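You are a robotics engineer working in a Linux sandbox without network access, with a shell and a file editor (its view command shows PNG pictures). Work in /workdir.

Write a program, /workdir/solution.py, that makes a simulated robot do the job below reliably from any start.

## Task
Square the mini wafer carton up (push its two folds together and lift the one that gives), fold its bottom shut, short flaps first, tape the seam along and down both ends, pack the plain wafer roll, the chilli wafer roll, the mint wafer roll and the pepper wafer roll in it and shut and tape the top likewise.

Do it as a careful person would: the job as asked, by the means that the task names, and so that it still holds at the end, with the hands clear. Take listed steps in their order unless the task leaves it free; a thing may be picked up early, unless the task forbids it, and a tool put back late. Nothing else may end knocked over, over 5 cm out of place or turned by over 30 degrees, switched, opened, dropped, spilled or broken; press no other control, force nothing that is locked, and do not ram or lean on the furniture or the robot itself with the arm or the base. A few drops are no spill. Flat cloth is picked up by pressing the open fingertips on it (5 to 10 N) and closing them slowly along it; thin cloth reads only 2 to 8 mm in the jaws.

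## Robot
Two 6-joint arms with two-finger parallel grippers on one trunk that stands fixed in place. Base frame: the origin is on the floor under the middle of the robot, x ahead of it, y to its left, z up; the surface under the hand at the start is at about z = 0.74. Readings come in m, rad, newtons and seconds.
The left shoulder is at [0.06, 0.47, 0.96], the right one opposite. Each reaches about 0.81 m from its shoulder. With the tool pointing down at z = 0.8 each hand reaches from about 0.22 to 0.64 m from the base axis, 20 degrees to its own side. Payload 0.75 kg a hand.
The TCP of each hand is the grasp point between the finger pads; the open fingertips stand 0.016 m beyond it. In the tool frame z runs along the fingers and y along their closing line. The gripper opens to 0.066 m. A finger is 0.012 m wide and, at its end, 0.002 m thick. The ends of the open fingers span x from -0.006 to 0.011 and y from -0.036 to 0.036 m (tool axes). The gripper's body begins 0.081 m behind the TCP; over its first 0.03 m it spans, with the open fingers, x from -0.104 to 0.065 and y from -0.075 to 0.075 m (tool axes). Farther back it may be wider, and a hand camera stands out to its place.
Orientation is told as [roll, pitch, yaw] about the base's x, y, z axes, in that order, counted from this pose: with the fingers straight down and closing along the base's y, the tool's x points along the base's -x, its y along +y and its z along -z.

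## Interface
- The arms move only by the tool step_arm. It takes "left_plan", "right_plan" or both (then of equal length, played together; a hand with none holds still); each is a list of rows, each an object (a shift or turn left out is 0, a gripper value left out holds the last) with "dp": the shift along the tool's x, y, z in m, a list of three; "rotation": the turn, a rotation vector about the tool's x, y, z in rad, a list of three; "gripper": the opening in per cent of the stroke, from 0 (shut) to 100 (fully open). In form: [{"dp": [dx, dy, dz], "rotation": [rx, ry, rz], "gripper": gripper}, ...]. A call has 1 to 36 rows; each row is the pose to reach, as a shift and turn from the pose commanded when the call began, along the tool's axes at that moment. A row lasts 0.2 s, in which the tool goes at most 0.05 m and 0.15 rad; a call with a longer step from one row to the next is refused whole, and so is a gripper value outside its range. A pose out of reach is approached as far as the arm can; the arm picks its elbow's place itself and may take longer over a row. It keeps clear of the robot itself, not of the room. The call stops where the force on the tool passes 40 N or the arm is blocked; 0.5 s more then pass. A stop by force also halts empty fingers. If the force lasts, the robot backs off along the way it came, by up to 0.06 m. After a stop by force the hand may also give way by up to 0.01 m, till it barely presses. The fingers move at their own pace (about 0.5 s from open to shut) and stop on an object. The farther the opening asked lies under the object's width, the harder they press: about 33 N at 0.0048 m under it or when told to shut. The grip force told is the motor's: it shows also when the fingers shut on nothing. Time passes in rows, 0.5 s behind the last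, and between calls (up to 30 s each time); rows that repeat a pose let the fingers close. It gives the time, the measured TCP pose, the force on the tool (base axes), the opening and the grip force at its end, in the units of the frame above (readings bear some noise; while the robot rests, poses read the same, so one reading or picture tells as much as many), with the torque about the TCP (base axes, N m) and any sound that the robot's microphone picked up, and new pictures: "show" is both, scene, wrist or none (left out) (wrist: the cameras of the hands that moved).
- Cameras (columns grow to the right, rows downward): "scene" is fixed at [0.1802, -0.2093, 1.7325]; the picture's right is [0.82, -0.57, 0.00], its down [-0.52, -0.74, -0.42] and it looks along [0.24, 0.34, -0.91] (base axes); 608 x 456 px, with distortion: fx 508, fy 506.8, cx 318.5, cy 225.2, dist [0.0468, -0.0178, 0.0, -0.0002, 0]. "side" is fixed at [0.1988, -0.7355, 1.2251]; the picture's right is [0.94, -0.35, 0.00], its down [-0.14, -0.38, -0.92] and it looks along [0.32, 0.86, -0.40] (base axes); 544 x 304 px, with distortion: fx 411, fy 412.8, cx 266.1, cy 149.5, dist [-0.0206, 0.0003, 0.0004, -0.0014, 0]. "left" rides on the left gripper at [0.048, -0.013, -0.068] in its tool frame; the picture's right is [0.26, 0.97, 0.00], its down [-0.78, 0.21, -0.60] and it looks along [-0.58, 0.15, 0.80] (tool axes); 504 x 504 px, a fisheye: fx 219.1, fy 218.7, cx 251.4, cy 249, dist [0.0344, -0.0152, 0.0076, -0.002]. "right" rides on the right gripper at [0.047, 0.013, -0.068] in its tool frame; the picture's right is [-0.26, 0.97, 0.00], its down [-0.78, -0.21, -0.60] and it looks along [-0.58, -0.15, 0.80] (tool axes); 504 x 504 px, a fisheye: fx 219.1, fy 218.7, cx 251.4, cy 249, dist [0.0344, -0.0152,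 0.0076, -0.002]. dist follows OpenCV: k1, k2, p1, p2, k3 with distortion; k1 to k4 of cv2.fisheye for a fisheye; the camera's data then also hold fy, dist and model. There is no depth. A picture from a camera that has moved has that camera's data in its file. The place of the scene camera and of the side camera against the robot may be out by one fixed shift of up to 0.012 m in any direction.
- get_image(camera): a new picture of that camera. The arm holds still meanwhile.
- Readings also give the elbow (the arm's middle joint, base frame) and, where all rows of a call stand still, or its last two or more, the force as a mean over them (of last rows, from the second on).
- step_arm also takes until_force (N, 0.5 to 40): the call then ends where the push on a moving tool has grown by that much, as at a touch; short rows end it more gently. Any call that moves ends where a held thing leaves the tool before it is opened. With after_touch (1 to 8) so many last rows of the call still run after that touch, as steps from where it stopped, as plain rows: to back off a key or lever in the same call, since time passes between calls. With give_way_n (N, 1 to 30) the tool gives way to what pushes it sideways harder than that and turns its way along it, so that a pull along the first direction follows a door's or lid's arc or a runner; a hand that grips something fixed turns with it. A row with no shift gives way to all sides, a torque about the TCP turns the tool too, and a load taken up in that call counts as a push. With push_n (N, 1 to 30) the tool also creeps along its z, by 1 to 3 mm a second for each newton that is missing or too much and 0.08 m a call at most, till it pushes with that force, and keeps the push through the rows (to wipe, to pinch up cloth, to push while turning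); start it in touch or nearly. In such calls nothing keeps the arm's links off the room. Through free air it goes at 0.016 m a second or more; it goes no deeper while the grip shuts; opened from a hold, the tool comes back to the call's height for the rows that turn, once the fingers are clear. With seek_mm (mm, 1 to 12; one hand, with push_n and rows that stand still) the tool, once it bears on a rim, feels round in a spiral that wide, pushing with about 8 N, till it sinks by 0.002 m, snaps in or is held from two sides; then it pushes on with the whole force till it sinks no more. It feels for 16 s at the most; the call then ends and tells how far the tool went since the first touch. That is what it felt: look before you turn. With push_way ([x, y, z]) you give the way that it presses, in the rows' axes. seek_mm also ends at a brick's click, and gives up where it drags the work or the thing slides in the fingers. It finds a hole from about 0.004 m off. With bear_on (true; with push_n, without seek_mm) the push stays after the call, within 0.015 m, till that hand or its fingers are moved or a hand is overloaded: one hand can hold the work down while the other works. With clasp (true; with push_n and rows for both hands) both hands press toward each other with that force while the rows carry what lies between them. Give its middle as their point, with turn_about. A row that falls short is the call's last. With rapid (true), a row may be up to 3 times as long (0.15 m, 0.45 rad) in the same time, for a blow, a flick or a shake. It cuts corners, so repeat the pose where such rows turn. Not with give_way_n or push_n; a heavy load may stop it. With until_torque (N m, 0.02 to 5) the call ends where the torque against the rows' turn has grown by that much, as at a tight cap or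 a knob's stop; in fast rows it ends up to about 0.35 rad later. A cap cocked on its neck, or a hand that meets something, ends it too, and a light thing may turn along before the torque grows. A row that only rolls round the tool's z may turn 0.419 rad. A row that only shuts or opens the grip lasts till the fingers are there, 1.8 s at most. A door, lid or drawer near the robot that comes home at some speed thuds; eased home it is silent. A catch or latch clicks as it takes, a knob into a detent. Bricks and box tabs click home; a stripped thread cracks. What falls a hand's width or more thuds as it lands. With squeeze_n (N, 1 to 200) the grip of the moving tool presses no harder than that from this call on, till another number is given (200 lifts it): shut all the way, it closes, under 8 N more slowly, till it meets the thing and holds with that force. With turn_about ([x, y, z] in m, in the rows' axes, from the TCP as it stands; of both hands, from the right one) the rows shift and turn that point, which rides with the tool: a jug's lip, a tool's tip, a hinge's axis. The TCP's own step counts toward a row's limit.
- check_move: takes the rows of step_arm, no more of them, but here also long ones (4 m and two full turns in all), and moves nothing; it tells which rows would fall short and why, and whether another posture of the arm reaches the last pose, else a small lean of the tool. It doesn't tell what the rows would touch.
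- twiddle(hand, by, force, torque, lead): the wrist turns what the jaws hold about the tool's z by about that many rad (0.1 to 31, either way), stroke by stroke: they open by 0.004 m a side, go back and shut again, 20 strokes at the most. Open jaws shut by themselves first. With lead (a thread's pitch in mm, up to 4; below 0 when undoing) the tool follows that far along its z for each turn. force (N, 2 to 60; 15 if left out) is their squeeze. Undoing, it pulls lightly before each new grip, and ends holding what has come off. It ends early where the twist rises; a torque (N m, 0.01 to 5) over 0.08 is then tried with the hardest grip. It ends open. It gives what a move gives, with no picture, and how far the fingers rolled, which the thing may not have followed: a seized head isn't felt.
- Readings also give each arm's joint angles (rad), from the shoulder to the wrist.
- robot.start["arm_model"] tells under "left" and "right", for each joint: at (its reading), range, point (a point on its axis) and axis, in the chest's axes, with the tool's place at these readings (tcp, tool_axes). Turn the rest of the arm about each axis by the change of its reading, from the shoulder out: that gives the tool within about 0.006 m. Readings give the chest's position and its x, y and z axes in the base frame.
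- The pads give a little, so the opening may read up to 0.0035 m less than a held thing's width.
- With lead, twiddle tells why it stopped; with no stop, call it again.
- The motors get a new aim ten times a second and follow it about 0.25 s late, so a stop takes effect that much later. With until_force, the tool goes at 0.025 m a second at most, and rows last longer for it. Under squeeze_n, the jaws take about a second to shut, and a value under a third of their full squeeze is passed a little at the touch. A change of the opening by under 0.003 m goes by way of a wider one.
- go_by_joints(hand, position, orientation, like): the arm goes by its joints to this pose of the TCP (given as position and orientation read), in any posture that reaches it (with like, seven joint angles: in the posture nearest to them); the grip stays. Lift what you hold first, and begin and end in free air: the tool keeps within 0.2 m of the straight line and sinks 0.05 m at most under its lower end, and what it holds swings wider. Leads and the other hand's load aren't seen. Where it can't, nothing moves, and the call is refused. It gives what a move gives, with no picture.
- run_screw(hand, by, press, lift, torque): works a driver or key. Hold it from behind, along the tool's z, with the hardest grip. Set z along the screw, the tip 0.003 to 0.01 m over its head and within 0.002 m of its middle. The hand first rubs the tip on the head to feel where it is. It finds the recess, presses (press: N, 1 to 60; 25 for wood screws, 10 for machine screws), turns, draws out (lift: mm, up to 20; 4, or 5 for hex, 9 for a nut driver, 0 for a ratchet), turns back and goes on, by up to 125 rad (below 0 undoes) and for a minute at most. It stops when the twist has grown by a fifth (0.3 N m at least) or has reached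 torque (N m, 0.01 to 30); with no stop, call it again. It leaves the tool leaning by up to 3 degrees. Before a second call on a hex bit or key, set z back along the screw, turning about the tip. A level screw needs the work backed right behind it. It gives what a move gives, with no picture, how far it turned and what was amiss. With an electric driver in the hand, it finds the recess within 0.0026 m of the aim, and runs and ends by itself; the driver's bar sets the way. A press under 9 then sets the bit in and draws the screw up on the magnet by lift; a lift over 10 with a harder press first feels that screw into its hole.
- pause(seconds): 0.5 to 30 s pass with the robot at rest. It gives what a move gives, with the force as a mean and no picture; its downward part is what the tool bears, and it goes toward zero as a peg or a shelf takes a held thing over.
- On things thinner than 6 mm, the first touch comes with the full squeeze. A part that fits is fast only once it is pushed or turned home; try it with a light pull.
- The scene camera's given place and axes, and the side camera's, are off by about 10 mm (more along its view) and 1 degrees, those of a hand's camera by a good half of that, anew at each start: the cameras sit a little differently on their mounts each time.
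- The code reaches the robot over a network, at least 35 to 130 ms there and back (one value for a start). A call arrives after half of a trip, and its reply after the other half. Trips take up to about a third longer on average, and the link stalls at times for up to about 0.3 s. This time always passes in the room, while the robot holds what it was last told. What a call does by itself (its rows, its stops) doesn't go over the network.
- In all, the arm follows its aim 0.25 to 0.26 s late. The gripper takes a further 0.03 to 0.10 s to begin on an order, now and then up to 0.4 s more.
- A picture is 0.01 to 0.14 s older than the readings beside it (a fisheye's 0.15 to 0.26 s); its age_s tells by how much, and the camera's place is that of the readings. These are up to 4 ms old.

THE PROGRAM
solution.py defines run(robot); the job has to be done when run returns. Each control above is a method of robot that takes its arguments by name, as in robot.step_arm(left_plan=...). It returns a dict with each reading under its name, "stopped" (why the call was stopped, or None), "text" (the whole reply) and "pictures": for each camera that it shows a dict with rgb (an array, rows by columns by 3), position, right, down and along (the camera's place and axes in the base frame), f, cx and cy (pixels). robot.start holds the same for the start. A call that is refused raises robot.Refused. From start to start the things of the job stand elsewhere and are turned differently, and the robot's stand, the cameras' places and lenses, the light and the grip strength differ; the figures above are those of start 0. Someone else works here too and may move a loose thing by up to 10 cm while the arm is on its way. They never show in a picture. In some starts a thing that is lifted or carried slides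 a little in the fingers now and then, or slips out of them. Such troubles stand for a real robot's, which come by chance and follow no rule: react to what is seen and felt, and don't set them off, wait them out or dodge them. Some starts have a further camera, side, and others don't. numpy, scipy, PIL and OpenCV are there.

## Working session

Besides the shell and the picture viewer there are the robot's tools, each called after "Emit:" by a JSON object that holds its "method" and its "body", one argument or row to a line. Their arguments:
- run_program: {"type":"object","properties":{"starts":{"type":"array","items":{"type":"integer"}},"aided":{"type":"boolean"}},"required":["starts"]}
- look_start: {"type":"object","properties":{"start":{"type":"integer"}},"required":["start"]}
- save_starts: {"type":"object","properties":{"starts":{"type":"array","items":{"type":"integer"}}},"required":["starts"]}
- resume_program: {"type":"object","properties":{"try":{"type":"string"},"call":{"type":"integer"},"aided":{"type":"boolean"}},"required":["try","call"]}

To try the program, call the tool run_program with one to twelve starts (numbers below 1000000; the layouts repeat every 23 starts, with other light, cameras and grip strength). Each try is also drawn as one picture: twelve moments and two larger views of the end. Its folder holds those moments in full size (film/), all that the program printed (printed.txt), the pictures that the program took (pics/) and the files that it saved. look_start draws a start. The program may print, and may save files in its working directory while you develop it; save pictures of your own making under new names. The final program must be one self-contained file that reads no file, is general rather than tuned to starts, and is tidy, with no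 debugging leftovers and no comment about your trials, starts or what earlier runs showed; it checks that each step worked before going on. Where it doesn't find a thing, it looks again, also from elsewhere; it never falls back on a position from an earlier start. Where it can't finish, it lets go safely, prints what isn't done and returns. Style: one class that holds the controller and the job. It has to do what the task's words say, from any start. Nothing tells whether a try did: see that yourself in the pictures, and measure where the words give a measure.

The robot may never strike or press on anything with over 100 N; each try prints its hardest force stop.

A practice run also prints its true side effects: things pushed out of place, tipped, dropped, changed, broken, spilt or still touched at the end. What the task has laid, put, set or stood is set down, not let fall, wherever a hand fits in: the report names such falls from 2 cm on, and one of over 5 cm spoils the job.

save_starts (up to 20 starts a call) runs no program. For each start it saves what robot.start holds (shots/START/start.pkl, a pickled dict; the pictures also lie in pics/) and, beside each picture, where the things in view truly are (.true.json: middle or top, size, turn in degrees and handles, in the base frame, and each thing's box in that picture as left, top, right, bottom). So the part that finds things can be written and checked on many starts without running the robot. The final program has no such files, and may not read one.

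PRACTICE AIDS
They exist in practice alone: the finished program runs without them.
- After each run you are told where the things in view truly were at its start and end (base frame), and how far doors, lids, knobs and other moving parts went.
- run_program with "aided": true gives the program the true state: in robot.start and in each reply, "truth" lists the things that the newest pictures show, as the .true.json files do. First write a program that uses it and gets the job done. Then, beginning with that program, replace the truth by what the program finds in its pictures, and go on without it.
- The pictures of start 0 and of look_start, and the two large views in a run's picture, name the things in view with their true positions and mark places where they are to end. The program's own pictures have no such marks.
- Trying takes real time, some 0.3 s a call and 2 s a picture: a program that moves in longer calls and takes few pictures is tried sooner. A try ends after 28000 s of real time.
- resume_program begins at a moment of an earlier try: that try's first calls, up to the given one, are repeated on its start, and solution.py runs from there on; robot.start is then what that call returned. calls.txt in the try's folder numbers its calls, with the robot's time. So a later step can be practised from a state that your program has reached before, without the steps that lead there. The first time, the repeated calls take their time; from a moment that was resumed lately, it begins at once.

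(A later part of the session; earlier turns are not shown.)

Emit:
{"method": "run_program", "body": {
  "starts": [6,4,10,13,14,23,26,28],
  "aided": true
}}

```text
start 6: the program ran to its end; ended at 1437 s after 625 calls; force stops 0; side effects: none; picture: runs/098_start6/film.png
truly, at the start (base frame, m): mini wafer carton middle [0.478, 0.049, 0.742], turned -107.0 degrees; plain wafer roll middle [0.341, 0.245, 0.765], turned -95.0 degrees; mini wafer carton inside top [0.445, 0.059, 0.816], turned -107.0 degrees; chilli wafer roll middle [0.451, 0.276, 0.765], turned -87.0 degrees; mint wafer roll middle [0.522, 0.27, 0.765], turned -89.0 degrees; pepper wafer roll middle [0.626, 0.236, 0.765], turned -108.0 degrees; mini wafer carton back bottom flap middle [0.361, -0.066, 0.751], turned to 0.0 degrees (shut 90.0, open 0.0); mini wafer carton back wall middle [0.435, -0.089, 0.751], turned to 178.0 degrees (shut 90.0, open 0.0); mini wafer carton front bottom flap middle [0.404, 0.072, 0.742], turned to 0.0 degrees (shut 90.0, open 0.0); mini wafer carton left bottom flap middle [0.422, 0.116, 0.748], turned to 0.0 degrees (shut 90.0, open 0.0); mini wafer carton back top flap middle [0.509, -0.112, 0.751], turned to 0.0 degrees (shut 90.0, open 0.0); mini wafer carton left wall middle [0.492, 0.095, 0.748], turned to 2.0 degrees (shut 90.0, open 0.0); mini wafer carton front top flap middle [0.552, 0.026, 0.742], turned to 0.0 degrees (shut 90.0, open 0.0); mini wafer carton left top flap middle [0.563, 0.073, 0.748], turned to 0.0 degrees (shut 90.0, open 0.0); red tape gun middle [0.484, -0.376, 0.769], turned 10.0 degrees
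truly, at the end (base frame, m): mini wafer carton middle [0.454, -0.035, 0.782], turned -89.0 degrees; plain wafer roll middle [0.38, 0.058, 0.772], turned -178.0 degrees; mini wafer carton inside top [0.38, -0.036, 0.748], turned -89.0 degrees; chilli wafer roll middle [0.387, -0.131, 0.772], turned -179.0 degrees; mint wafer roll middle [0.379, -0.072, 0.769], turned -178.0 degrees; pepper wafer roll middle [0.382, -0.012, 0.769], turned 177.0 degrees; red tape gun middle [0.501, -0.392, 0.769], turned -1.0 degrees; mini wafer carton right wall middle [0.382, -0.159, 0.782], turned to 88.7 degrees (shut 90.0, open 0.0); mini wafer carton right top flap middle [0.381, -0.122, 0.819], turned to 89.9 degrees (shut 90.0, open 0.0); mini wafer carton left wall middle [0.378, 0.084, 0.782], turned to 88.7 degrees (shut 90.0, open 0.0); mini wafer carton back top flap middle [0.343, -0.04, 0.823], turned to 90.0 degrees (shut 90.0, open 0.0); mini wafer carton left top flap middle [0.379, 0.048, 0.819], turned to 89.9 degrees (shut 90.0, open 0.0)
truly, parts that move: mini wafer carton back bottom flap turns from 90 (shut) to 0 (open) degrees: 0 at the start, 0 to 90.3 on the way, 90 at the end; mini wafer carton back wall turns from 90 (shut) to 0 (open) degrees: 178 at the start, 45 to 178 on the way, 91.3 at the end; mini wafer carton front bottom flap turns from 90 (shut) to 0 (open) degrees: 0 at the start, 0 to 90.3 on the way, 90 at the end; mini wafer carton left bottom flap turns from 90 (shut) to 0 (open) degrees: 0 at the start, 0 to 107 on the way, 89.7 at the end; mini wafer carton back top flap turns from 90 (shut) to 0 (open) degrees: 0 at the start, -2.1 to 90.3 on the way, 90 at the end; mini wafer carton left wall turns from 90 (shut) to 0 (open) degrees: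 2 at the start, 2 to 135 on the way, 88.7 at the end; mini wafer carton front top flap turns from 90 (shut) to 0 (open) degrees: 0 at the start, -2.7 to 90.3 on the way, 90.3 at the end; mini wafer carton left top flap turns from 90 (shut) to 0 (open) degrees: 0 at the start, 0 to 107 on the way, 89.9 at the end
#376 take_roll |l 635,264,760 e=0,0,0 F=-8,4,6 g=66/0  STOP stopped in row 13 (left hand): the force on the tool changed by as muc
Trouble while trying to pack the pepper roll: stopped in row 13 (left hand): the force on the tool changed by as much as was asked; the commanded pose now lies on the row's line, as far along as the tool got.
#419 shut_flaps |r 413,-60,837 e=0,0,0 F=1,-2,6 g=32/1  STOP stopped in row 14 (right hand): the held thing left the tool; the comm
Trouble while trying to fold the long top flaps: stopped in row 14 (right hand): the held thing left the tool; the commanded pose is now the measured one.
The carton is packed and taped.

start 4: the program ran to its end; ended at 1101 s after 489 calls; force stops 0; side effects: none; picture: runs/098_start4/film.png
truly, at the start (base frame, m): mini wafer carton middle [0.409, 0.062, 0.742], turned -86.0 degrees; plain wafer roll middle [0.289, 0.249, 0.765], turned -86.0 degrees; mini wafer carton inside top [0.374, 0.06, 0.816], turned -86.0 degrees; chilli wafer roll middle [0.374, 0.285, 0.765], turned -81.0 degrees; mint wafer roll middle [0.456, 0.307, 0.765], turned -95.0 degrees; pepper wafer roll middle [0.575, 0.256, 0.765], turned -118.0 degrees; mini wafer carton back bottom flap middle [0.341, -0.088, 0.751], turned to 0.0 degrees (shut 90.0, open 0.0); mini wafer carton front bottom flap middle [0.331, 0.057, 0.742], turned to 0.0 degrees (shut 90.0, open 0.0); mini wafer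 carton back wall middle [0.418, -0.083, 0.751], turned to 178.0 degrees (shut 90.0, open 0.0); mini wafer carton left bottom flap middle [0.332, 0.105, 0.748], turned to 0.0 degrees (shut 90.0, open 0.0); mini wafer carton left wall middle [0.406, 0.109, 0.748], turned to 2.0 degrees (shut 90.0, open 0.0); mini wafer carton right bottom flap middle [0.348, -0.135, 0.744], turned to -0.0 degrees (shut 90.0, open 0.0); mini wafer carton back top flap middle [0.496, -0.078, 0.751], turned to 0.0 degrees (shut 90.0, open 0.0); mini wafer carton front top flap middle [0.486, 0.067, 0.742], turned to 0.0 degrees (shut 90.0, open 0.0); mini wafer carton left top flap middle [0.479, 0.114, 0.748], turned to 0.0 degrees (shut 90.0, open 0.0); carton leaflet middle [0.748, -0.096, 0.873], turned -97.0 degrees
truly, at the end (base frame, m): mini wafer carton middle [0.455, -0.037, 0.782], turned -89.0 degrees; plain wafer roll middle [0.378, 0.052, 0.772], turned -175.0 degrees; mini wafer carton inside top [0.381, -0.038, 0.748], turned -89.0 degrees; chilli wafer roll middle [0.383, -0.133, 0.772], turned -179.0 degrees; mint wafer roll middle [0.379, -0.009, 0.769], turned -178.0 degrees; pepper wafer roll middle [0.386, -0.068, 0.769], turned -177.0 degrees; red tape gun middle [0.444, -0.385, 0.769], turned -1.0 degrees; mini wafer carton right wall middle [0.382, -0.16, 0.782], turned to 89.7 degrees (shut 90.0, open 0.0); mini wafer carton right top flap middle [0.382, -0.123, 0.819], turned to 89.9 degrees (shut 90.0, open 0.0); mini wafer carton right bottom flap middle [0.382, -0.123, 0.745], turned to 89.7 degrees (shut 90.0, open 0.0); mini wafer carton left wall middle [0.379, 0.083, 0.782], turned to 89.7 degrees (shut 90.0, open 0.0); mini wafer carton left top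 flap middle [0.38, 0.046, 0.819], turned to 89.9 degrees (shut 90.0, open 0.0); mini wafer carton back top flap middle [0.343, -0.039, 0.823], turned to 90.0 degrees (shut 90.0, open 0.0)
truly, parts that move: mini wafer carton back bottom flap turns from 90 (shut) to 0 (open) degrees: 0 at the start, 0 to 90.3 on the way, 90 at the end; mini wafer carton front bottom flap turns from 90 (shut) to 0 (open) degrees: 0 at the start, 0 to 90.3 on the way, 90 at the end; mini wafer carton back wall turns from 90 (shut) to 0 (open) degrees: 178 at the start, 45.7 to 178 on the way, 90.3 at the end; mini wafer carton left bottom flap turns from 90 (shut) to 0 (open) degrees: 0 at the start, 0 to 106.8 on the way, 89.7 at the end; mini wafer carton left wall turns from 90 (shut) to 0 (open) degrees: 2 at the start, 2 to 134.3 on the way, 89.7 at the end; mini wafer carton right bottom flap turns from 90 (shut) to 0 (open) degrees: -0 at the start, -0 to 106.1 on the way, 89.7 at the end; mini wafer carton back top flap turns from 90 (shut) to 0 (open) degrees: 0 at the start, -1.6 to 90.3 on the way, 90 at the end; mini wafer carton front top flap turns from 90 (shut) to 0 (open) degrees: 0 at the start, -0.8 to 90.3 on the way, 90.3 at the end
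The carton is packed and taped.

start 10: the program ran to its end; ended at 1166 s after 528 calls; force stops 0; side effects: none; picture: runs/098_start10/film.png
truly, at the start (base frame, m): mini wafer carton middle [0.365, 0.032, 0.742], turned -90.0 degrees; plain wafer roll middle [0.25, 0.27, 0.765], turned -88.0 degrees; mini wafer carton inside top [0.33, 0.032, 0.816], turned -90.0 degrees; chilli wafer roll middle [0.336, 0.262, 0.765], turned -93.0 degrees; mint wafer roll middle [0.422, 0.27, 0.765], turned -89.0 degrees; pepper wafer roll middle [0.508, 0.262, 0.765], turned -92.0 degrees; mini wafer carton front bottom flap middle [0.287, 0.032, 0.742], turned to 0.0 degrees (shut 90.0, open 0.0); mini wafer carton left bottom flap middle [0.291, 0.08, 0.748], turned to 0.0 degrees (shut 90.0, open 0.0); mini wafer carton back bottom flap middle [0.287, -0.112, 0.751], turned to 0.0 degrees (shut 90.0, open 0.0); mini wafer carton left wall middle [0.365, 0.08, 0.748], turned to 2.0 degrees (shut 90.0, open 0.0); mini wafer carton back wall middle [0.365, -0.112, 0.751], turned to 178.0 degrees (shut 90.0, open 0.0); mini wafer carton right bottom flap middle [0.291, -0.16, 0.744], turned to -0.0 degrees (shut 90.0, open 0.0); mini wafer carton front top flap middle [0.443, 0.032, 0.742], turned to 0.0 degrees (shut 90.0, open 0.0); mini wafer carton left top flap middle [0.439, 0.08, 0.748], turned to 0.0 degrees (shut 90.0, open 0.0); mini wafer carton right wall middle [0.365, -0.16, 0.744], turned to 2.0 degrees (shut 90.0, open 0.0); mini wafer carton back top flap middle [0.443, -0.112, 0.751], turned to 0.0 degrees (shut 90.0, open 0.0)
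truly, at the end (base frame, m): mini wafer carton middle [0.451, -0.038, 0.782], turned -89.0 degrees; plain wafer roll middle [0.378, 0.055, 0.772], turned -178.0 degrees; mini wafer carton inside top [0.376, -0.039, 0.748], turned -89.0 degrees; chilli wafer roll middle [0.387, -0.129, 0.772], turned -179.0 degrees; mint wafer roll middle [0.379, -0.074, 0.769], turned -179.0 degrees; pepper wafer roll middle [0.377, -0.009, 0.769], turned -177.0 degrees; red tape gun middle [0.394, -0.385, 0.769], turned 2.0 degrees; mini wafer carton right wall middle [0.379, -0.162, 0.782], turned to 89.7 degrees (shut 90.0, open 0.0); mini wafer carton right top flap middle [0.378, -0.125, 0.819], turned to 89.9 degrees (shut 90.0, open 0.0); mini wafer carton right bottom flap middle [0.378, -0.125, 0.745], turned to 89.7 degrees (shut 90.0, open 0.0); mini wafer carton left wall middle [0.374, 0.082, 0.782], turned to 89.7 degrees (shut 90.0, open 0.0); mini wafer carton back top flap middle [0.339, -0.041, 0.823], turned to 90.0 degrees (shut 90.0, open 0.0); mini wafer carton left top flap middle [0.375, 0.045, 0.819], turned to 89.9 degrees (shut 90.0, open 0.0)
truly, parts that move: mini wafer carton front bottom flap turns from 90 (shut) to 0 (open) degrees: 0 at the start, 0 to 90.3 on the way, 90 at the end; mini wafer carton left bottom flap turns from 90 (shut) to 0 (open) degrees: 0 at the start, 0 to 107.2 on the way, 89.7 at the end; mini wafer carton back bottom flap turns from 90 (shut) to 0 (open) degrees: 0 at the start, 0 to 90.3 on the way, 90 at the end; mini wafer carton left wall turns from 90 (shut) to 0 (open) degrees: 2 at the start, 2 to 135 on the way, 89.7 at the end; mini wafer carton back wall turns from 90 (shut) to 0 (open) degrees: 178 at the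 start, 45 to 178 on the way, 90.3 at the end; mini wafer carton right bottom flap turns from 90 (shut) to 0 (open) degrees: -0 at the start, -0 to 106.2 on the way, 89.7 at the end; mini wafer carton front top flap turns from 90 (shut) to 0 (open) degrees: 0 at the start, -1.5 to 90.3 on the way, 90.3 at the end; mini wafer carton left top flap turns from 90 (shut) to 0 (open) degrees: 0 at the start, 0 to 106.9 on the way, 89.9 at the end
The carton is packed and taped.

start 13: the program ran to its end; ended at 1051 s after 471 calls; force stops 0; side effects: none; picture: runs/098_start13/film.png
truly, at the start (base frame, m): mini wafer carton middle [0.365, 0.032, 0.742], turned -90.0 degrees; plain wafer roll middle [0.25, 0.27, 0.765], turned -88.0 degrees; mini wafer carton inside top [0.33, 0.032, 0.816], turned -90.0 degrees; chilli wafer roll middle [0.336, 0.262, 0.765], turned -93.0 degrees; mint wafer roll middle [0.422, 0.27, 0.765], turned -89.0 degrees; pepper wafer roll middle [0.508, 0.262, 0.765], turned -92.0 degrees; mini wafer carton front bottom flap middle [0.287, 0.032, 0.742], turned to 0.0 degrees (shut 90.0, open 0.0); mini wafer carton left bottom flap middle [0.291, 0.08, 0.748], turned to 0.0 degrees (shut 90.0, open 0.0); mini wafer carton left wall middle [0.365, 0.08, 0.748], turned to 2.0 degrees (shut 90.0, open 0.0); mini wafer carton back bottom flap middle [0.287, -0.112, 0.751], turned to 0.0 degrees (shut 90.0, open 0.0); mini wafer carton back wall middle [0.365, -0.112, 0.751], turned to 178.0 degrees (shut 90.0, open 0.0); mini wafer carton left top flap middle [0.439, 0.08, 0.748], turned to 0.0 degrees (shut 90.0, open 0.0); mini wafer carton front top flap middle [0.443, 0.032, 0.742], turned to 0.0 degrees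 (shut 90.0, open 0.0); mini wafer carton back top flap middle [0.443, -0.112, 0.751], turned to 0.0 degrees (shut 90.0, open 0.0)
truly, at the end (base frame, m): mini wafer carton middle [0.452, -0.037, 0.782], turned -89.0 degrees; plain wafer roll middle [0.378, 0.051, 0.772], turned -176.0 degrees; mini wafer carton inside top [0.378, -0.038, 0.748], turned -89.0 degrees; chilli wafer roll middle [0.381, -0.134, 0.772], turned -178.0 degrees; mint wafer roll middle [0.378, -0.003, 0.769], turned -178.0 degrees; pepper wafer roll middle [0.38, -0.069, 0.769], turned -177.0 degrees; red tape gun middle [0.4, -0.386, 0.769], turned 3.0 degrees; mini wafer carton right wall middle [0.38, -0.161, 0.782], turned to 88.9 degrees (shut 90.0, open 0.0); mini wafer carton right top flap middle [0.379, -0.124, 0.819], turned to 89.9 degrees (shut 90.0, open 0.0); mini wafer carton left wall middle [0.376, 0.083, 0.782], turned to 88.9 degrees (shut 90.0, open 0.0); mini wafer carton left top flap middle [0.377, 0.046, 0.819], turned to 89.9 degrees (shut 90.0, open 0.0); mini wafer carton back top flap middle [0.341, -0.041, 0.823], turned to 90.0 degrees (shut 90.0, open 0.0)
truly, parts that move: mini wafer carton front bottom flap turns from 90 (shut) to 0 (open) degrees: 0 at the start, 0 to 90.3 on the way, 90 at the end; mini wafer carton left bottom flap turns from 90 (shut) to 0 (open) degrees: 0 at the start, 0 to 107.5 on the way, 89.7 at the end; mini wafer carton left wall turns from 90 (shut) to 0 (open) degrees: 2 at the start, 2 to 135 on the way, 88.9 at the end; mini wafer carton back bottom flap turns from 90 (shut) to 0 (open) degrees: 0 at the start, 0 to 90.3 on the way, 90 at the end; mini wafer carton back wall turns from 90 (shut) to 0 (open) degrees: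 178 at the start, 45 to 178 on the way, 91.1 at the end; mini wafer carton left top flap turns from 90 (shut) to 0 (open) degrees: 0 at the start, 0 to 107.8 on the way, 89.9 at the end; mini wafer carton front top flap turns from 90 (shut) to 0 (open) degrees: 0 at the start, -2.8 to 90.3 on the way, 90.3 at the end; mini wafer carton back top flap turns from 90 (shut) to 0 (open) degrees: 0 at the start, -2.1 to 90.3 on the way, 90 at the end
#97 shut_flaps |r 405,-127,907 e=0,0,0 F=2,-0,6 g=32/0  STOP stopped in row 15 (right hand): the held thing left the tool; the comm
Trouble while trying to fold the long bottom flaps: stopped in row 15 (right hand): the held thing left the tool; the commanded pose is now the measured one.
#313 shut_flaps |r 408,-61,835 e=0,0,0 F=2,1,5 g=33/0  STOP stopped in row 14 (right hand): the held thing left the tool; the comm
Trouble while trying to fold the long top flaps: stopped in row 14 (right hand): the held thing left the tool; the commanded pose is now the measured one.
The carton is packed and taped.

start 14: the program ran to its end; ended at 1383 s after 615 calls; force stops 0; side effects: none; picture: runs/098_start14/film.png
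truly, at the start (base frame, m): mini wafer carton middle [0.365, 0.032, 0.742], turned -90.0 degrees; plain wafer roll middle [0.25, 0.27, 0.765], turned -88.0 degrees; mini wafer carton inside top [0.33, 0.032, 0.816], turned -90.0 degrees; chilli wafer roll middle [0.336, 0.262, 0.765], turned -93.0 degrees; mint wafer roll middle [0.422, 0.27, 0.765], turned -89.0 degrees; pepper wafer roll middle [0.508, 0.262, 0.765], turned -92.0 degrees; mini wafer carton front bottom flap middle [0.287, 0.032, 0.742], turned to 0.0 degrees (shut 90.0, open 0.0); mini wafer carton left bottom flap middle [0.291, 0.08, 0.748], turned to 0.0 degrees (shut 90.0, open 0.0); mini wafer carton left wall middle [0.365, 0.08, 0.748], turned to 2.0 degrees (shut 90.0, open 0.0); mini wafer carton back bottom flap middle [0.287, -0.112, 0.751], turned to 0.0 degrees (shut 90.0, open 0.0); mini wafer carton back wall middle [0.365, -0.112, 0.751], turned to 178.0 degrees (shut 90.0, open 0.0); mini wafer carton left top flap middle [0.439, 0.08, 0.748], turned to 0.0 degrees (shut 90.0, open 0.0); mini wafer carton front top flap middle [0.443, 0.032, 0.742], turned to 0.0 degrees (shut 90.0, open 0.0); mini wafer carton back top flap middle [0.443, -0.112, 0.751], turned to 0.0 degrees (shut 90.0, open 0.0)
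truly, at the end (base frame, m): mini wafer carton middle [0.45, -0.035, 0.782], turned -88.0 degrees; plain wafer roll middle [0.369, 0.051, 0.772], turned -170.0 degrees; mini wafer carton inside top [0.376, -0.038, 0.748], turned -88.0 degrees; chilli wafer roll middle [0.382, -0.132, 0.772], turned -177.0 degrees; mint wafer roll middle [0.375, -0.01, 0.769], turned -170.0 degrees; pepper wafer roll middle [0.374, -0.071, 0.769], turned -174.0 degrees; red tape gun middle [0.399, -0.383, 0.769], turned 2.0 degrees; mini wafer carton right wall middle [0.381, -0.159, 0.782], turned to 89.8 degrees (shut 90.0, open 0.0); mini wafer carton right top flap middle [0.379, -0.123, 0.819], turned to 89.9 degrees (shut 90.0, open 0.0); mini wafer carton left wall middle [0.371, 0.084, 0.782], turned to 89.8 degrees (shut 90.0, open 0.0); mini wafer carton back top flap middle [0.339, -0.039, 0.823], turned to 90.0 degrees (shut 90.0, open 0.0); mini wafer carton left top flap middle [0.372, 0.047, 0.819], turned to 89.9 degrees (shut 90.0, open 0.0)
truly, parts that move: mini wafer carton front bottom flap turns from 90 (shut) to 0 (open) degrees: 0 at the start, 0 to 90.3 on the way, 90 at the end; mini wafer carton left bottom flap turns from 90 (shut) to 0 (open) degrees: 0 at the start, 0 to 106.7 on the way, 89.7 at the end; mini wafer carton left wall turns from 90 (shut) to 0 (open) degrees: 2 at the start, 2 to 135 on the way, 89.8 at the end; mini wafer carton back bottom flap turns from 90 (shut) to 0 (open) degrees: 0 at the start, 0 to 90.3 on the way, 90 at the end; mini wafer carton back wall turns from 90 (shut) to 0 (open) degrees: 178 at the start, 45 to 178 on the way, 90.2 at the end; mini wafer carton left top flap turns from 90 (shut) to 0 (open) degrees: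 0 at the start, 0 to 107 on the way, 89.9 at the end; mini wafer carton front top flap turns from 90 (shut) to 0 (open) degrees: 0 at the start, -0.7 to 90.3 on the way, 90.3 at the end; mini wafer carton back top flap turns from 90 (shut) to 0 (open) degrees: 0 at the start, -3.3 to 90.3 on the way, 90 at the end
#401 shut_flaps |r 413,-67,836 e=0,0,0 F=1,0,6 g=31/1  STOP stopped in row 14 (right hand): the held thing left the tool; the comm
Trouble while trying to fold the long top flaps: stopped in row 14 (right hand): the held thing left the tool; the commanded pose is now the measured one.
The carton is packed and taped.

start 23: the program ran to its end; ended at 962 s after 436 calls; force stops 0; side effects: none; picture: runs/098_start23/film.png
truly, at the start (base frame, m): mini wafer carton middle [0.469, 0.064, 0.742], turned -104.0 degrees; plain wafer roll middle [0.23, 0.271, 0.765], turned -89.0 degrees; mini wafer carton inside top [0.435, 0.072, 0.816], turned -104.0 degrees; chilli wafer roll middle [0.305, 0.28, 0.765], turned -93.0 degrees; mint wafer roll middle [0.423, 0.352, 0.765], turned -86.0 degrees; pepper wafer roll middle [0.518, 0.318, 0.765], turned -118.0 degrees; mini wafer carton back bottom flap middle [0.358, -0.058, 0.751], turned to 0.0 degrees (shut 90.0, open 0.0); mini wafer carton front bottom flap middle [0.393, 0.083, 0.742], turned to 0.0 degrees (shut 90.0, open 0.0); mini wafer carton right bottom flap middle [0.35, -0.105, 0.744], turned to -0.0 degrees (shut 90.0, open 0.0); mini wafer carton back wall middle [0.433, -0.077, 0.751], turned to 178.0 degrees (shut 90.0, open 0.0); mini wafer carton left bottom flap middle [0.409, 0.128, 0.748], turned to 0.0 degrees (shut 90.0, open 0.0); mini wafer carton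 left wall middle [0.48, 0.11, 0.748], turned to 2.0 degrees (shut 90.0, open 0.0); mini wafer carton back top flap middle [0.508, -0.096, 0.751], turned to 0.0 degrees (shut 90.0, open 0.0); mini wafer carton front top flap middle [0.544, 0.044, 0.742], turned to 0.0 degrees (shut 90.0, open 0.0); mini wafer carton left top flap middle [0.552, 0.092, 0.748], turned to 0.0 degrees (shut 90.0, open 0.0); red tape gun middle [0.384, -0.326, 0.769], turned 10.0 degrees
truly, at the end (base frame, m): mini wafer carton middle [0.45, 0.018, 0.782], turned -90.0 degrees; plain wafer roll middle [0.23, 0.271, 0.765], turned -89.0 degrees; mini wafer carton inside top [0.376, 0.018, 0.748], turned -90.0 degrees; chilli wafer roll middle [0.305, 0.28, 0.765], turned -93.0 degrees; mint wafer roll middle [0.423, 0.352, 0.765], turned -86.0 degrees; pepper wafer roll middle [0.518, 0.318, 0.765], turned -118.0 degrees; red tape gun middle [0.394, -0.328, 0.769], turned 10.0 degrees; mini wafer carton right top flap middle [0.375, -0.107, 0.856], turned to -0.0 degrees (shut 90.0, open 0.0); mini wafer carton left top flap middle [0.376, 0.137, 0.856], turned to 0.0 degrees (shut 90.0, open 0.0); mini wafer carton right wall middle [0.375, -0.107, 0.782], turned to 87.6 degrees (shut 90.0, open 0.0); mini wafer carton left wall middle [0.376, 0.137, 0.782], turned to 87.6 degrees (shut 90.0, open 0.0)
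truly, parts that move: mini wafer carton back bottom flap turns from 90 (shut) to 0 (open) degrees: 0 at the start, 0 to 90.3 on the way, 90.1 at the end; mini wafer carton front bottom flap turns from 90 (shut) to 0 (open) degrees: 0 at the start, 0 to 90.3 on the way, 90.1 at the end; mini wafer carton right bottom flap turns from 90 (shut) to 0 (open) degrees: -0 at the start, -0 to 106.6 on the way, 89.8 at the end; mini wafer carton back wall turns from 90 (shut) to 0 (open) degrees: 178 at the start, 45 to 178 on the way, 92.4 at the end; mini wafer carton left bottom flap turns from 90 (shut) to 0 (open) degrees: 0 at the start, 0 to 107 on the way, 89.8 at the end; mini wafer carton left wall turns from 90 (shut) to 0 (open) degrees: 2 at the start, 2 to 135 on the way, 87.6 at the end; mini wafer carton back top flap turns from 90 (shut) to 0 (open) degrees: 0 at the start, -2.7 to 2.3 on the way, 0.4 at the end; mini wafer carton front top flap turns from 90 (shut) to 0 (open) degrees: 0 at the start, -0.6 to 4.2 on the way, 0.6 at the end
#233 take_gun |r 402,-346,891 e=0,0,0 F=3,-0,-0 g=0/17  STOP stopped in row 16 (right hand): the held thing left the tool; the comm
Trouble while trying to tape the bottom: stopped in row 16 (right hand): the held thing left the tool; the commanded pose is now the measured one.
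Trouble while trying to pack the plain roll: the plain roll is not in the hand.
Trouble while trying to pack the plain roll: the plain roll is not in the hand.
Trouble while trying to pack the plain roll: the plain roll is not in the hand.
Trouble while trying to pack the plain roll: the plain roll is not in the hand.
Trouble while trying to pack the plain roll: the plain roll is not in the hand.
Trouble while trying to pack the plain roll: the plain roll is not in the hand.
Not done: pack the plain roll, pack the chilli roll, pack the mint roll, pack the pepper roll, fold the short top flaps, fold the long top flaps, tape the top.

start 26: the program ran to its end; ended at 959 s after 436 calls; force stops 1, the hardest at 48 N; side effects: none; picture: runs/098_start26/film.png
truly, at the start (base frame, m): mini wafer carton middle [0.481, 0.055, 0.742], turned -95.0 degrees; plain wafer roll middle [0.289, 0.295, 0.765], turned -76.0 degrees; mini wafer carton inside top [0.447, 0.059, 0.816], turned -95.0 degrees; chilli wafer roll middle [0.374, 0.261, 0.765], turned -87.0 degrees; mint wafer roll middle [0.463, 0.295, 0.765], turned -96.0 degrees; pepper wafer roll middle [0.549, 0.288, 0.765], turned -95.0 degrees; mini wafer carton back bottom flap middle [0.391, -0.082, 0.751], turned to 0.0 degrees (shut 90.0, open 0.0); mini wafer carton front bottom flap middle [0.404, 0.062, 0.742], turned to 0.0 degrees (shut 90.0, open 0.0); mini wafer carton left bottom flap middle [0.412, 0.109, 0.748], turned to 0.0 degrees (shut 90.0, open 0.0); mini wafer carton right bottom flap middle [0.391, -0.13, 0.744], turned to -0.0 degrees (shut 90.0, open 0.0); mini wafer carton back wall middle [0.468, -0.089, 0.751], turned to 178.0 degrees (shut 90.0, open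 0.0); mini wafer carton left wall middle [0.485, 0.103, 0.748], turned to 2.0 degrees (shut 90.0, open 0.0); mini wafer carton back top flap middle [0.545, -0.096, 0.751], turned to 0.0 degrees (shut 90.0, open 0.0); mini wafer carton front top flap middle [0.558, 0.049, 0.742], turned to 0.0 degrees (shut 90.0, open 0.0); mini wafer carton left top flap middle [0.559, 0.096, 0.748], turned to 0.0 degrees (shut 90.0, open 0.0); red tape gun middle [0.434, -0.376, 0.769], turned 10.0 degrees
truly, at the end (base frame, m): mini wafer carton middle [0.451, -0.033, 0.782], turned -90.0 degrees; plain wafer roll middle [0.377, 0.056, 0.772], turned -175.0 degrees; mini wafer carton inside top [0.377, -0.034, 0.748], turned -90.0 degrees; chilli wafer roll middle [0.38, -0.13, 0.772], turned -178.0 degrees; mint wafer roll middle [0.375, -0.007, 0.769], turned -176.0 degrees; pepper wafer roll middle [0.376, -0.061, 0.769], turned -179.0 degrees; red tape gun middle [0.443, -0.389, 0.769], turned -2.0 degrees; mini wafer carton right wall middle [0.378, -0.158, 0.782], turned to 88.4 degrees (shut 90.0, open 0.0); mini wafer carton right top flap middle [0.377, -0.121, 0.819], turned to 89.9 degrees (shut 90.0, open 0.0); mini wafer carton right bottom flap middle [0.377, -0.121, 0.745], turned to 89.7 degrees (shut 90.0, open 0.0); mini wafer carton left wall middle [0.376, 0.086, 0.782], turned to 88.4 degrees (shut 90.0, open 0.0); mini wafer carton left top flap middle [0.377, 0.049, 0.819], turned to 89.9 degrees (shut 90.0, open 0.0); mini wafer carton back top flap middle [0.34, -0.038, 0.823], turned to 90.0 degrees (shut 90.0, open 0.0)
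truly, parts that move: mini wafer carton back bottom flap turns from 90 (shut) to 0 (open) degrees: 0 at the start, 0 to 90.3 on the way, 90 at the end; mini wafer carton front bottom flap turns from 90 (shut) to 0 (open) degrees: 0 at the start, 0 to 90.3 on the way, 90 at the end; mini wafer carton left bottom flap turns from 90 (shut) to 0 (open) degrees: 0 at the start, 0 to 107.3 on the way, 89.7 at the end; mini wafer carton right bottom flap turns from 90 (shut) to 0 (open) degrees: -0 at the start, -0 to 106.2 on the way, 89.7 at the end; mini wafer carton back wall turns from 90 (shut) to 0 (open) degrees: 178 at the start, 46.1 to 178 on the way, 91.6 at the end; mini wafer carton left wall turns from 90 (shut) to 0 (open) degrees: 2 at the start, 2 to 133.9 on the way, 88.4 at the end; mini wafer carton back top flap turns from 90 (shut) to 0 (open) degrees: 0 at the start, -2.4 to 90.3 on the way, 90 at the end; mini wafer carton front top flap turns from 90 (shut) to 0 (open) degrees: 0 at the start, -1.1 to 90.3 on the way, 90.3 at the end
#228 travel |l 413,174,928 e=0,0,0 F=2,-4,0 g=29/0 heard: thud STOP stopped in row 7 (left hand): the held thing left the tool; the comman
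Trouble while trying to pack the chilli roll: stopped in row 7 (left hand): the held thing left the tool; the commanded pose is now the measured one.
#235 return_roll |l 382,292,792 e=0,0,0 F=-0,0,6 g=4/1  STOP stopped in row 14 (left hand): the force on the tool passed its limit 
Trouble while trying to pack the chilli roll: stopped in row 14 (left hand): the force on the tool passed its limit at 48 N (the readings are from after the stop); the commanded pose is now the measured one.
Trouble while trying to tape the top: the gun does not sit well in the hand.
The carton is packed and taped.

start 28: the program ran to its end; ended at 1034 s after 475 calls; force stops 0; side effects: none; picture: runs/098_start28/film.png
truly, at the start (base frame, m): mini wafer carton middle [0.28, 0.056, 0.742], turned -79.0 degrees; plain wafer roll middle [0.25, 0.296, 0.765], turned -82.0 degrees; mini wafer carton inside top [0.246, 0.049, 0.816], turned -79.0 degrees; chilli wafer roll middle [0.336, 0.269, 0.765], turned -85.0 degrees; mint wafer roll middle [0.425, 0.275, 0.765], turned -80.0 degrees; pepper wafer roll middle [0.524, 0.305, 0.765], turned -82.0 degrees; mini wafer carton left wall middle [0.27, 0.102, 0.748], turned to 2.0 degrees (shut 90.0, open 0.0); mini wafer carton front top flap middle [0.356, 0.071, 0.742], turned to 0.0 degrees (shut 90.0, open 0.0); mini wafer carton left top flap middle [0.343, 0.117, 0.748], turned to 0.0 degrees (shut 90.0, open 0.0); mini wafer carton front bottom flap middle [0.204, 0.04, 0.742], turned to 0.0 degrees (shut 90.0, open 0.0); mini wafer carton left bottom flap middle [0.198, 0.088, 0.748], turned to 0.0 degrees (shut 90.0, open 0.0); mini wafer carton back wall middle [0.308, -0.087, 0.751], turned to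 178.0 degrees (shut 90.0, open 0.0); mini wafer carton back top flap middle [0.385, -0.071, 0.751], turned to 0.0 degrees (shut 90.0, open 0.0); mini wafer carton back bottom flap middle [0.232, -0.102, 0.751], turned to 0.0 degrees (shut 90.0, open 0.0); mini wafer carton right wall middle [0.318, -0.133, 0.744], turned to 2.0 degrees (shut 90.0, open 0.0); mini wafer carton right top flap middle [0.39, -0.119, 0.744], turned to -0.0 degrees (shut 90.0, open 0.0)
truly, at the end (base frame, m): mini wafer carton middle [0.449, -0.03, 0.782], turned -87.0 degrees; plain wafer roll middle [0.367, 0.055, 0.772], turned -172.0 degrees; mini wafer carton inside top [0.375, -0.034, 0.748], turned -87.0 degrees; chilli wafer roll middle [0.381, -0.129, 0.772], turned -177.0 degrees; mint wafer roll middle [0.377, 0.001, 0.769], turned -177.0 degrees; pepper wafer roll middle [0.382, -0.063, 0.769], turned -176.0 degrees; red tape gun middle [0.391, -0.379, 0.769], turned 5.0 degrees; mini wafer carton right wall middle [0.381, -0.156, 0.782], turned to 89.9 degrees (shut 90.0, open 0.0); mini wafer carton right top flap middle [0.379, -0.119, 0.819], turned to 89.9 degrees (shut 90.0, open 0.0); mini wafer carton right bottom flap middle [0.379, -0.119, 0.745], turned to 89.7 degrees (shut 90.0, open 0.0); mini wafer carton left wall middle [0.369, 0.088, 0.782], turned to 89.9 degrees (shut 90.0, open 0.0); mini wafer carton back top flap middle [0.338, -0.036, 0.823], turned to 90.0 degrees (shut 90.0, open 0.0); mini wafer carton left top flap middle [0.371, 0.051, 0.819], turned to 89.9 degrees (shut 90.0, open 0.0)
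truly, parts that move: mini wafer carton left wall turns from 90 (shut) to 0 (open) degrees: 2 at the start, 2 to 135 on the way, 89.9 at the end; mini wafer carton front top flap turns from 90 (shut) to 0 (open) degrees: 0 at the start, -0.6 to 90.3 on the way, 90.2 at the end; mini wafer carton left top flap turns from 90 (shut) to 0 (open) degrees: 0 at the start, 0 to 107.3 on the way, 89.9 at the end; mini wafer carton front bottom flap turns from 90 (shut) to 0 (open) degrees: 0 at the start, 0 to 90.3 on the way, 90 at the end; mini wafer carton left bottom flap turns from 90 (shut) to 0 (open) degrees: 0 at the start, 0 to 107 on the way, 89.7 at the end; mini wafer carton back wall turns from 90 (shut) to 0 (open) degrees: 178 at the start, 45 to 178 on the way, 90.1 at the end; mini wafer carton back top flap turns from 90 (shut) to 0 (open) degrees: 0 at the start, -2.2 to 90.3 on the way, 90 at the end; mini wafer carton back bottom flap turns from 90 (shut) to 0 (open) degrees: 0 at the start, 0 to 90.3 on the way, 90 at the end
#368 shut_flaps |r 417,-65,836 e=0,0,0 F=-0,-2,6 g=33/1  STOP stopped in row 14 (right hand): the held thing left the tool; the comm
Trouble while trying to fold the long top flaps: stopped in row 14 (right hand): the held thing left the tool; the commanded pose is now the measured one.
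The carton is packed and taped.
```

```bash
cd /workdir; for s in 6 4 10 13 14 23 26 28; do echo "--- $s"; grep -E "rips|bare" runs/098_start$s/notes.txt | cut -c1-130 | sed 's/(0.2086, -0.02, 38)//' | awk '!(/bare/ && p==substr($0,index($0,"bare"))) {print} {p=substr($0,index($0,"bare"))}' | grep -v "132.0\|-25.0"; done
```

```text
--- 6
#164 rips 12 0.027 [1, 3, 0, 1, 2, 3, 0, 0, 0, 0, 0, 0, 0] 10 snap 1 
#216 rips 9 0.027 [1, 1, 0, 1, 2, 3, 0, 0, 0, 0, 0, 0, 0] 8 snap 1 
#268 rips 12 0.022 [1, 3, 0, 1, 2, 3, 0, 0, 0, 0, 1, 0] 11 snap 1 
#291 bare [[]]
#498 rips 0 0.017 [1, 0, 0, 1, 2, 3, 0, 0, 0, 1, 0] 8 snap 1 
#544 rips 0 0.007 [1, 0, 0, 1, 2, 3, 0, 1, 0] 8 snap 1 
#596 rips 9 0.027 [1, 3, 0, 1, 2, 3, 0, 0, 0, 0, 0, 0, 0] 10 snap 1 
#619 bare [[]]
--- 4
#163 rips 6 0.012 [1, 2, 0, 1, 2, 3, 0, 0, 1, 1] 11 snap 1 
#186 bare [[]]
#363 rips 6 0.027 [1, 2, 0, 1, 2, 3, 0, 0, 0, 0, 0, 0, 0] 9 snap 1 
#412 rips 6 0.017 [1, 4, 0, 1, 2, 3, 0, 0, 0, 1, 0] 12 snap 1 
#460 rips 0 0.017 [1, 2, 0, 1, 2, 3, 0, 0, 0, 1, 0] 10 snap 1 
#483 bare [[]]
--- 10
#157 rips 0 0.007 [1, 0, 0, 1, 2, 3, 0, 1, 1] 9 snap 1 
#180 bare [[[2.0, -124.0, -48.0]]]
#230 rips 0 0.007 [1, 0, 0, 1, 2, 3, 0, 1, 1] 9 snap 1 
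#253 bare [[[1.0, -124.0, -48.0]]]
#303 rips 0 0.007 [1, 0, 0, 1, 2, 3, 0, 1, 1] 9 snap 1 
#326 bare [[]]
#499 rips 6 0.007 [1, 4, 0, 1, 2, 4, 0, 1, 2] 15 snap 1 
#522 bare [[]]
--- 13
#178 rips 9 0.017 [1, 3, 0, 1, 2, 3, 0, 0, 0, 1, 1] 12 snap 1 
#201 bare [[]]
#392 rips 0 0.017 [1, 0, 0, 1, 2, 3, 0, 0, 0, 1, 0] 8 snap 1 
#442 rips 6 0.022 [1, 4, 0, 1, 2, 3, 0, 0, 0, 0, 1, 2] 14 snap 1 
#465 bare [[]]
--- 14
#162 rips 12 0.017 [1, 2, 0, 1, 2, 3, 0, 0, 0, 1, 0] 10 snap 1 
#215 rips 12 0.027 [1, 2, 0, 1, 2, 3, 0, 0, 0, 0, 0, 0, 0] 9 snap 1 
#266 rips 12 0.017 [1, 2, 0, 1, 2, 3, 0, 0, 0, 1, 0] 10 snap 1 
#289 bare [[]]
#484 rips 9 0.027 [1, 1, 0, 1, 2, 4, 0, 0, 0, 0, 0, 0, 0] 9 snap 1 
#536 rips 9 0.027 [1, 0, 0, 1, 2, 3, 0, 0, 0, 0, 0, 0, 0] 7 snap 1 
#586 rips 9 0.017 [1, 2, 0, 1, 2, 3, 0, 0, 0, 1, 0] 10 snap 1 
#609 bare [[]]
--- 23
#164 rips 12 0.027 [1, 2, 0, 1, 2, 3, 0, 0, 0, 0, 0, 0, 0] 9 snap 1 
#213 rips 9 0.007 [1, 1, 0, 1, 2, 3, 0, 1, 0] 9 snap 1 
#286 rips 9 0.017 [1, 2, 0, 1, 2, 3, 0, 0, 0, 1, 1] 11 snap 1 
#310 bare [[]]
--- 26
#158 rips 6 0.007 [1, 2, 0, 1, 2, 4, 0, 1, 1] 12 snap 1 
#181 bare [[]]
#407 rips 6 0.007 [1, 4, 0, 1, 2, 3, 0, 1, 2] 14 snap 1 
#430 bare [[]]
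--- 28
#157 rips 0 0.007 [1, 0, 0, 1, 2, 3, 0, 1, 1] 9 snap 1 
#180 bare [[[2.0, -124.0, -48.0]]]
#230 rips 0 0.007 [1, 0, 0, 1, 2, 3, 0, 1, 1] 9 snap 1 
#253 bare [[[2.0, -124.0, -48.0]]]
#256 bare [[]]
#446 rips 6 0.007 [1, 3, 0, 1, 2, 4, 0, 1, 2] 14 snap 1 
#469 bare [[]]
```

```bash
cd /workdir; grep -E "roll" runs/098_start23/notes.txt | grep -v box | head -5; grep -E "take_roll|let_go" runs/098_start23/moves.txt | tail -9 | cut -c1-140; echo; grep -E "^#2(2[4-9]|3[0-9]) " runs/098_start26/moves.txt | cut -c1-130; echo; grep -E "^#37[0-9] " runs/098_start6/moves.txt | cut -c1-130;  grep -E "^#37[0-9] " runs/098_start6/notes.txt; grep -E "held|gun" runs/098_start26/notes.txt | tail -14
```

```text
#336 roll 0.223 0.272 90.000 0.000 1.000 0
#352 roll 0.223 0.271 91.273 -0.022 1.000 0
#368 roll 0.222 0.271 90.000 0.000 1.000 0
#384 roll 0.223 0.271 90.000 0.000 1.000 0
#400 roll 0.223 0.271 91.245 -0.022 1.000 0
#385 take_roll |l 222,298,816 e=-0,-0,58 F=0,-0,2 g=66/0 
#386 take_roll |l 223,299,815 e=-0,-0,57 F=-0,0,1 g=0/1 
#387 let_go |l 223,299,815 e=-0,0,57 F=-1,1,1 g=66/0 
#401 take_roll |l 222,299,818 e=-0,1,60 F=-0,-0,2 g=66/0 
#402 take_roll |l 222,300,817 e=-0,1,59 F=-0,1,1 g=0/0 
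#403 let_go |l 222,300,817 e=-0,1,59 F=0,-1,1 g=66/0 
#417 take_roll |l 224,298,817 e=-0,-1,59 F=0,-1,1 g=66/0 
#418 take_roll |l 223,298,816 e=-0,-1,58 F=-0,0,1 g=0/6 
#419 let_go |l 223,298,816 e=-0,-1,58 F=-1,1,1 g=66/0 

#225 take_roll |l 373,292,758 e=1,0,0 F=0,-0,1 g=66/0 
#226 take_roll |l 371,295,756 e=-0,3,-2 F=-0,0,1 g=48/10 
#227 take_roll |l 372,293,939 e=0,0,1 F=1,-1,-2 g=48/10 
#228 travel |l 413,174,928 e=0,0,0 F=2,-4,0 g=29/0 heard: thud STOP stopped in row 7 (left hand): the held thing left the tool; th
#229 retreat |l 412,175,968 e=-1,2,20 F=1,-1,-2 g=12/0 
#230 retreat |l 412,175,978 e=-1,2,20 F=0,-0,-2 g=0/25 
#231 retreat |r 379,-152,1049 e=1,-1,8 F=0,-0,-3 g=66/0 
#232 retreat |r 379,-152,1059 e=1,-1,7 F=0,0,-2 g=66/0 
#233 travel |l 373,294,925 e=1,2,17 F=0,0,1 g=0/25 
#235 return_roll |l 382,292,792 e=0,0,0 F=-0,0,6 g=4/1  STOP stopped in row 14 (left hand): the force on the tool passed its limit
#236 let_go |l 381,292,793 e=-1,0,1 F=0,-0,-1 g=0/0 
#237 retreat |l 383,283,839 e=2,-2,8 F=1,0,-3 g=0/0 
#238 retreat |l 381,284,981 e=0,-1,7 F=-1,-0,-2 g=0/0 
#239 retreat |r 376,-164,1103 e=-0,-1,6 F=0,1,-2 g=66/0 

#370 make_room |l 404,39,767 e=-1,-1,-1 F=-2,4,2 g=66/0 
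#371 make_room |l 404,14,934 e=-1,-1,-1 F=-3,6,-0 g=66/0 
#372 travel |l 404,14,933 e=-1,-1,-2 F=-3,6,-1 g=66/0 
#374 travel |l 639,259,856 e=-1,-0,-2 F=1,-0,1 g=66/0 
#376 take_roll |l 635,264,760 e=0,0,0 F=-8,4,6 g=66/0  STOP stopped in row 13 (left hand): the force on the tool changed by as muc
#377 retreat |l 628,258,809 e=3,-2,12 F=5,-2,-3 g=66/0 
#378 retreat |l 626,259,987 e=0,-1,14 F=0,2,-3 g=66/0 
#379 retreat |r 379,-146,1035 e=-0,1,8 F=0,1,-2 g=66/0 
#373 packed 0.098 -0.100 -0.037
#375 roll 0.625 0.237 71.565 0.316 0.949 -24
#35 fit_gun 0.957 0.351 -0.413 10.335 0
#124 fit_gun 0.993 0.350 -0.412 9.964 0
#126 gun 0.001 0.999
#133 held 0.928 0.135 0.031 0.145 -49.987 0.247 179.665
#140 held 0.918 0.136 0.032 0.144 -49.731 0.761 179.093
#146 held 0.876 0.136 0.030 0.145 -49.804 0.094 179.991
#349 fit_gun 0.991 0.353 -0.405 -1.517 0
#351 gun 0.001 0.998
#358 held 0.631 0.162 0.018 0.096 -35.138 -3.214 178.664
#373 fit_gun 0.992 0.350 -0.405 -1.443 0
#375 gun 0.001 1.000
#382 held 0.921 0.134 0.032 0.145 -50.173 0.689 179.371
#389 held 0.923 0.135 0.032 0.145 -49.916 0.798 179.163
#395 held 0.893 0.134 0.032 0.144 -49.956 1.792 178.542
```

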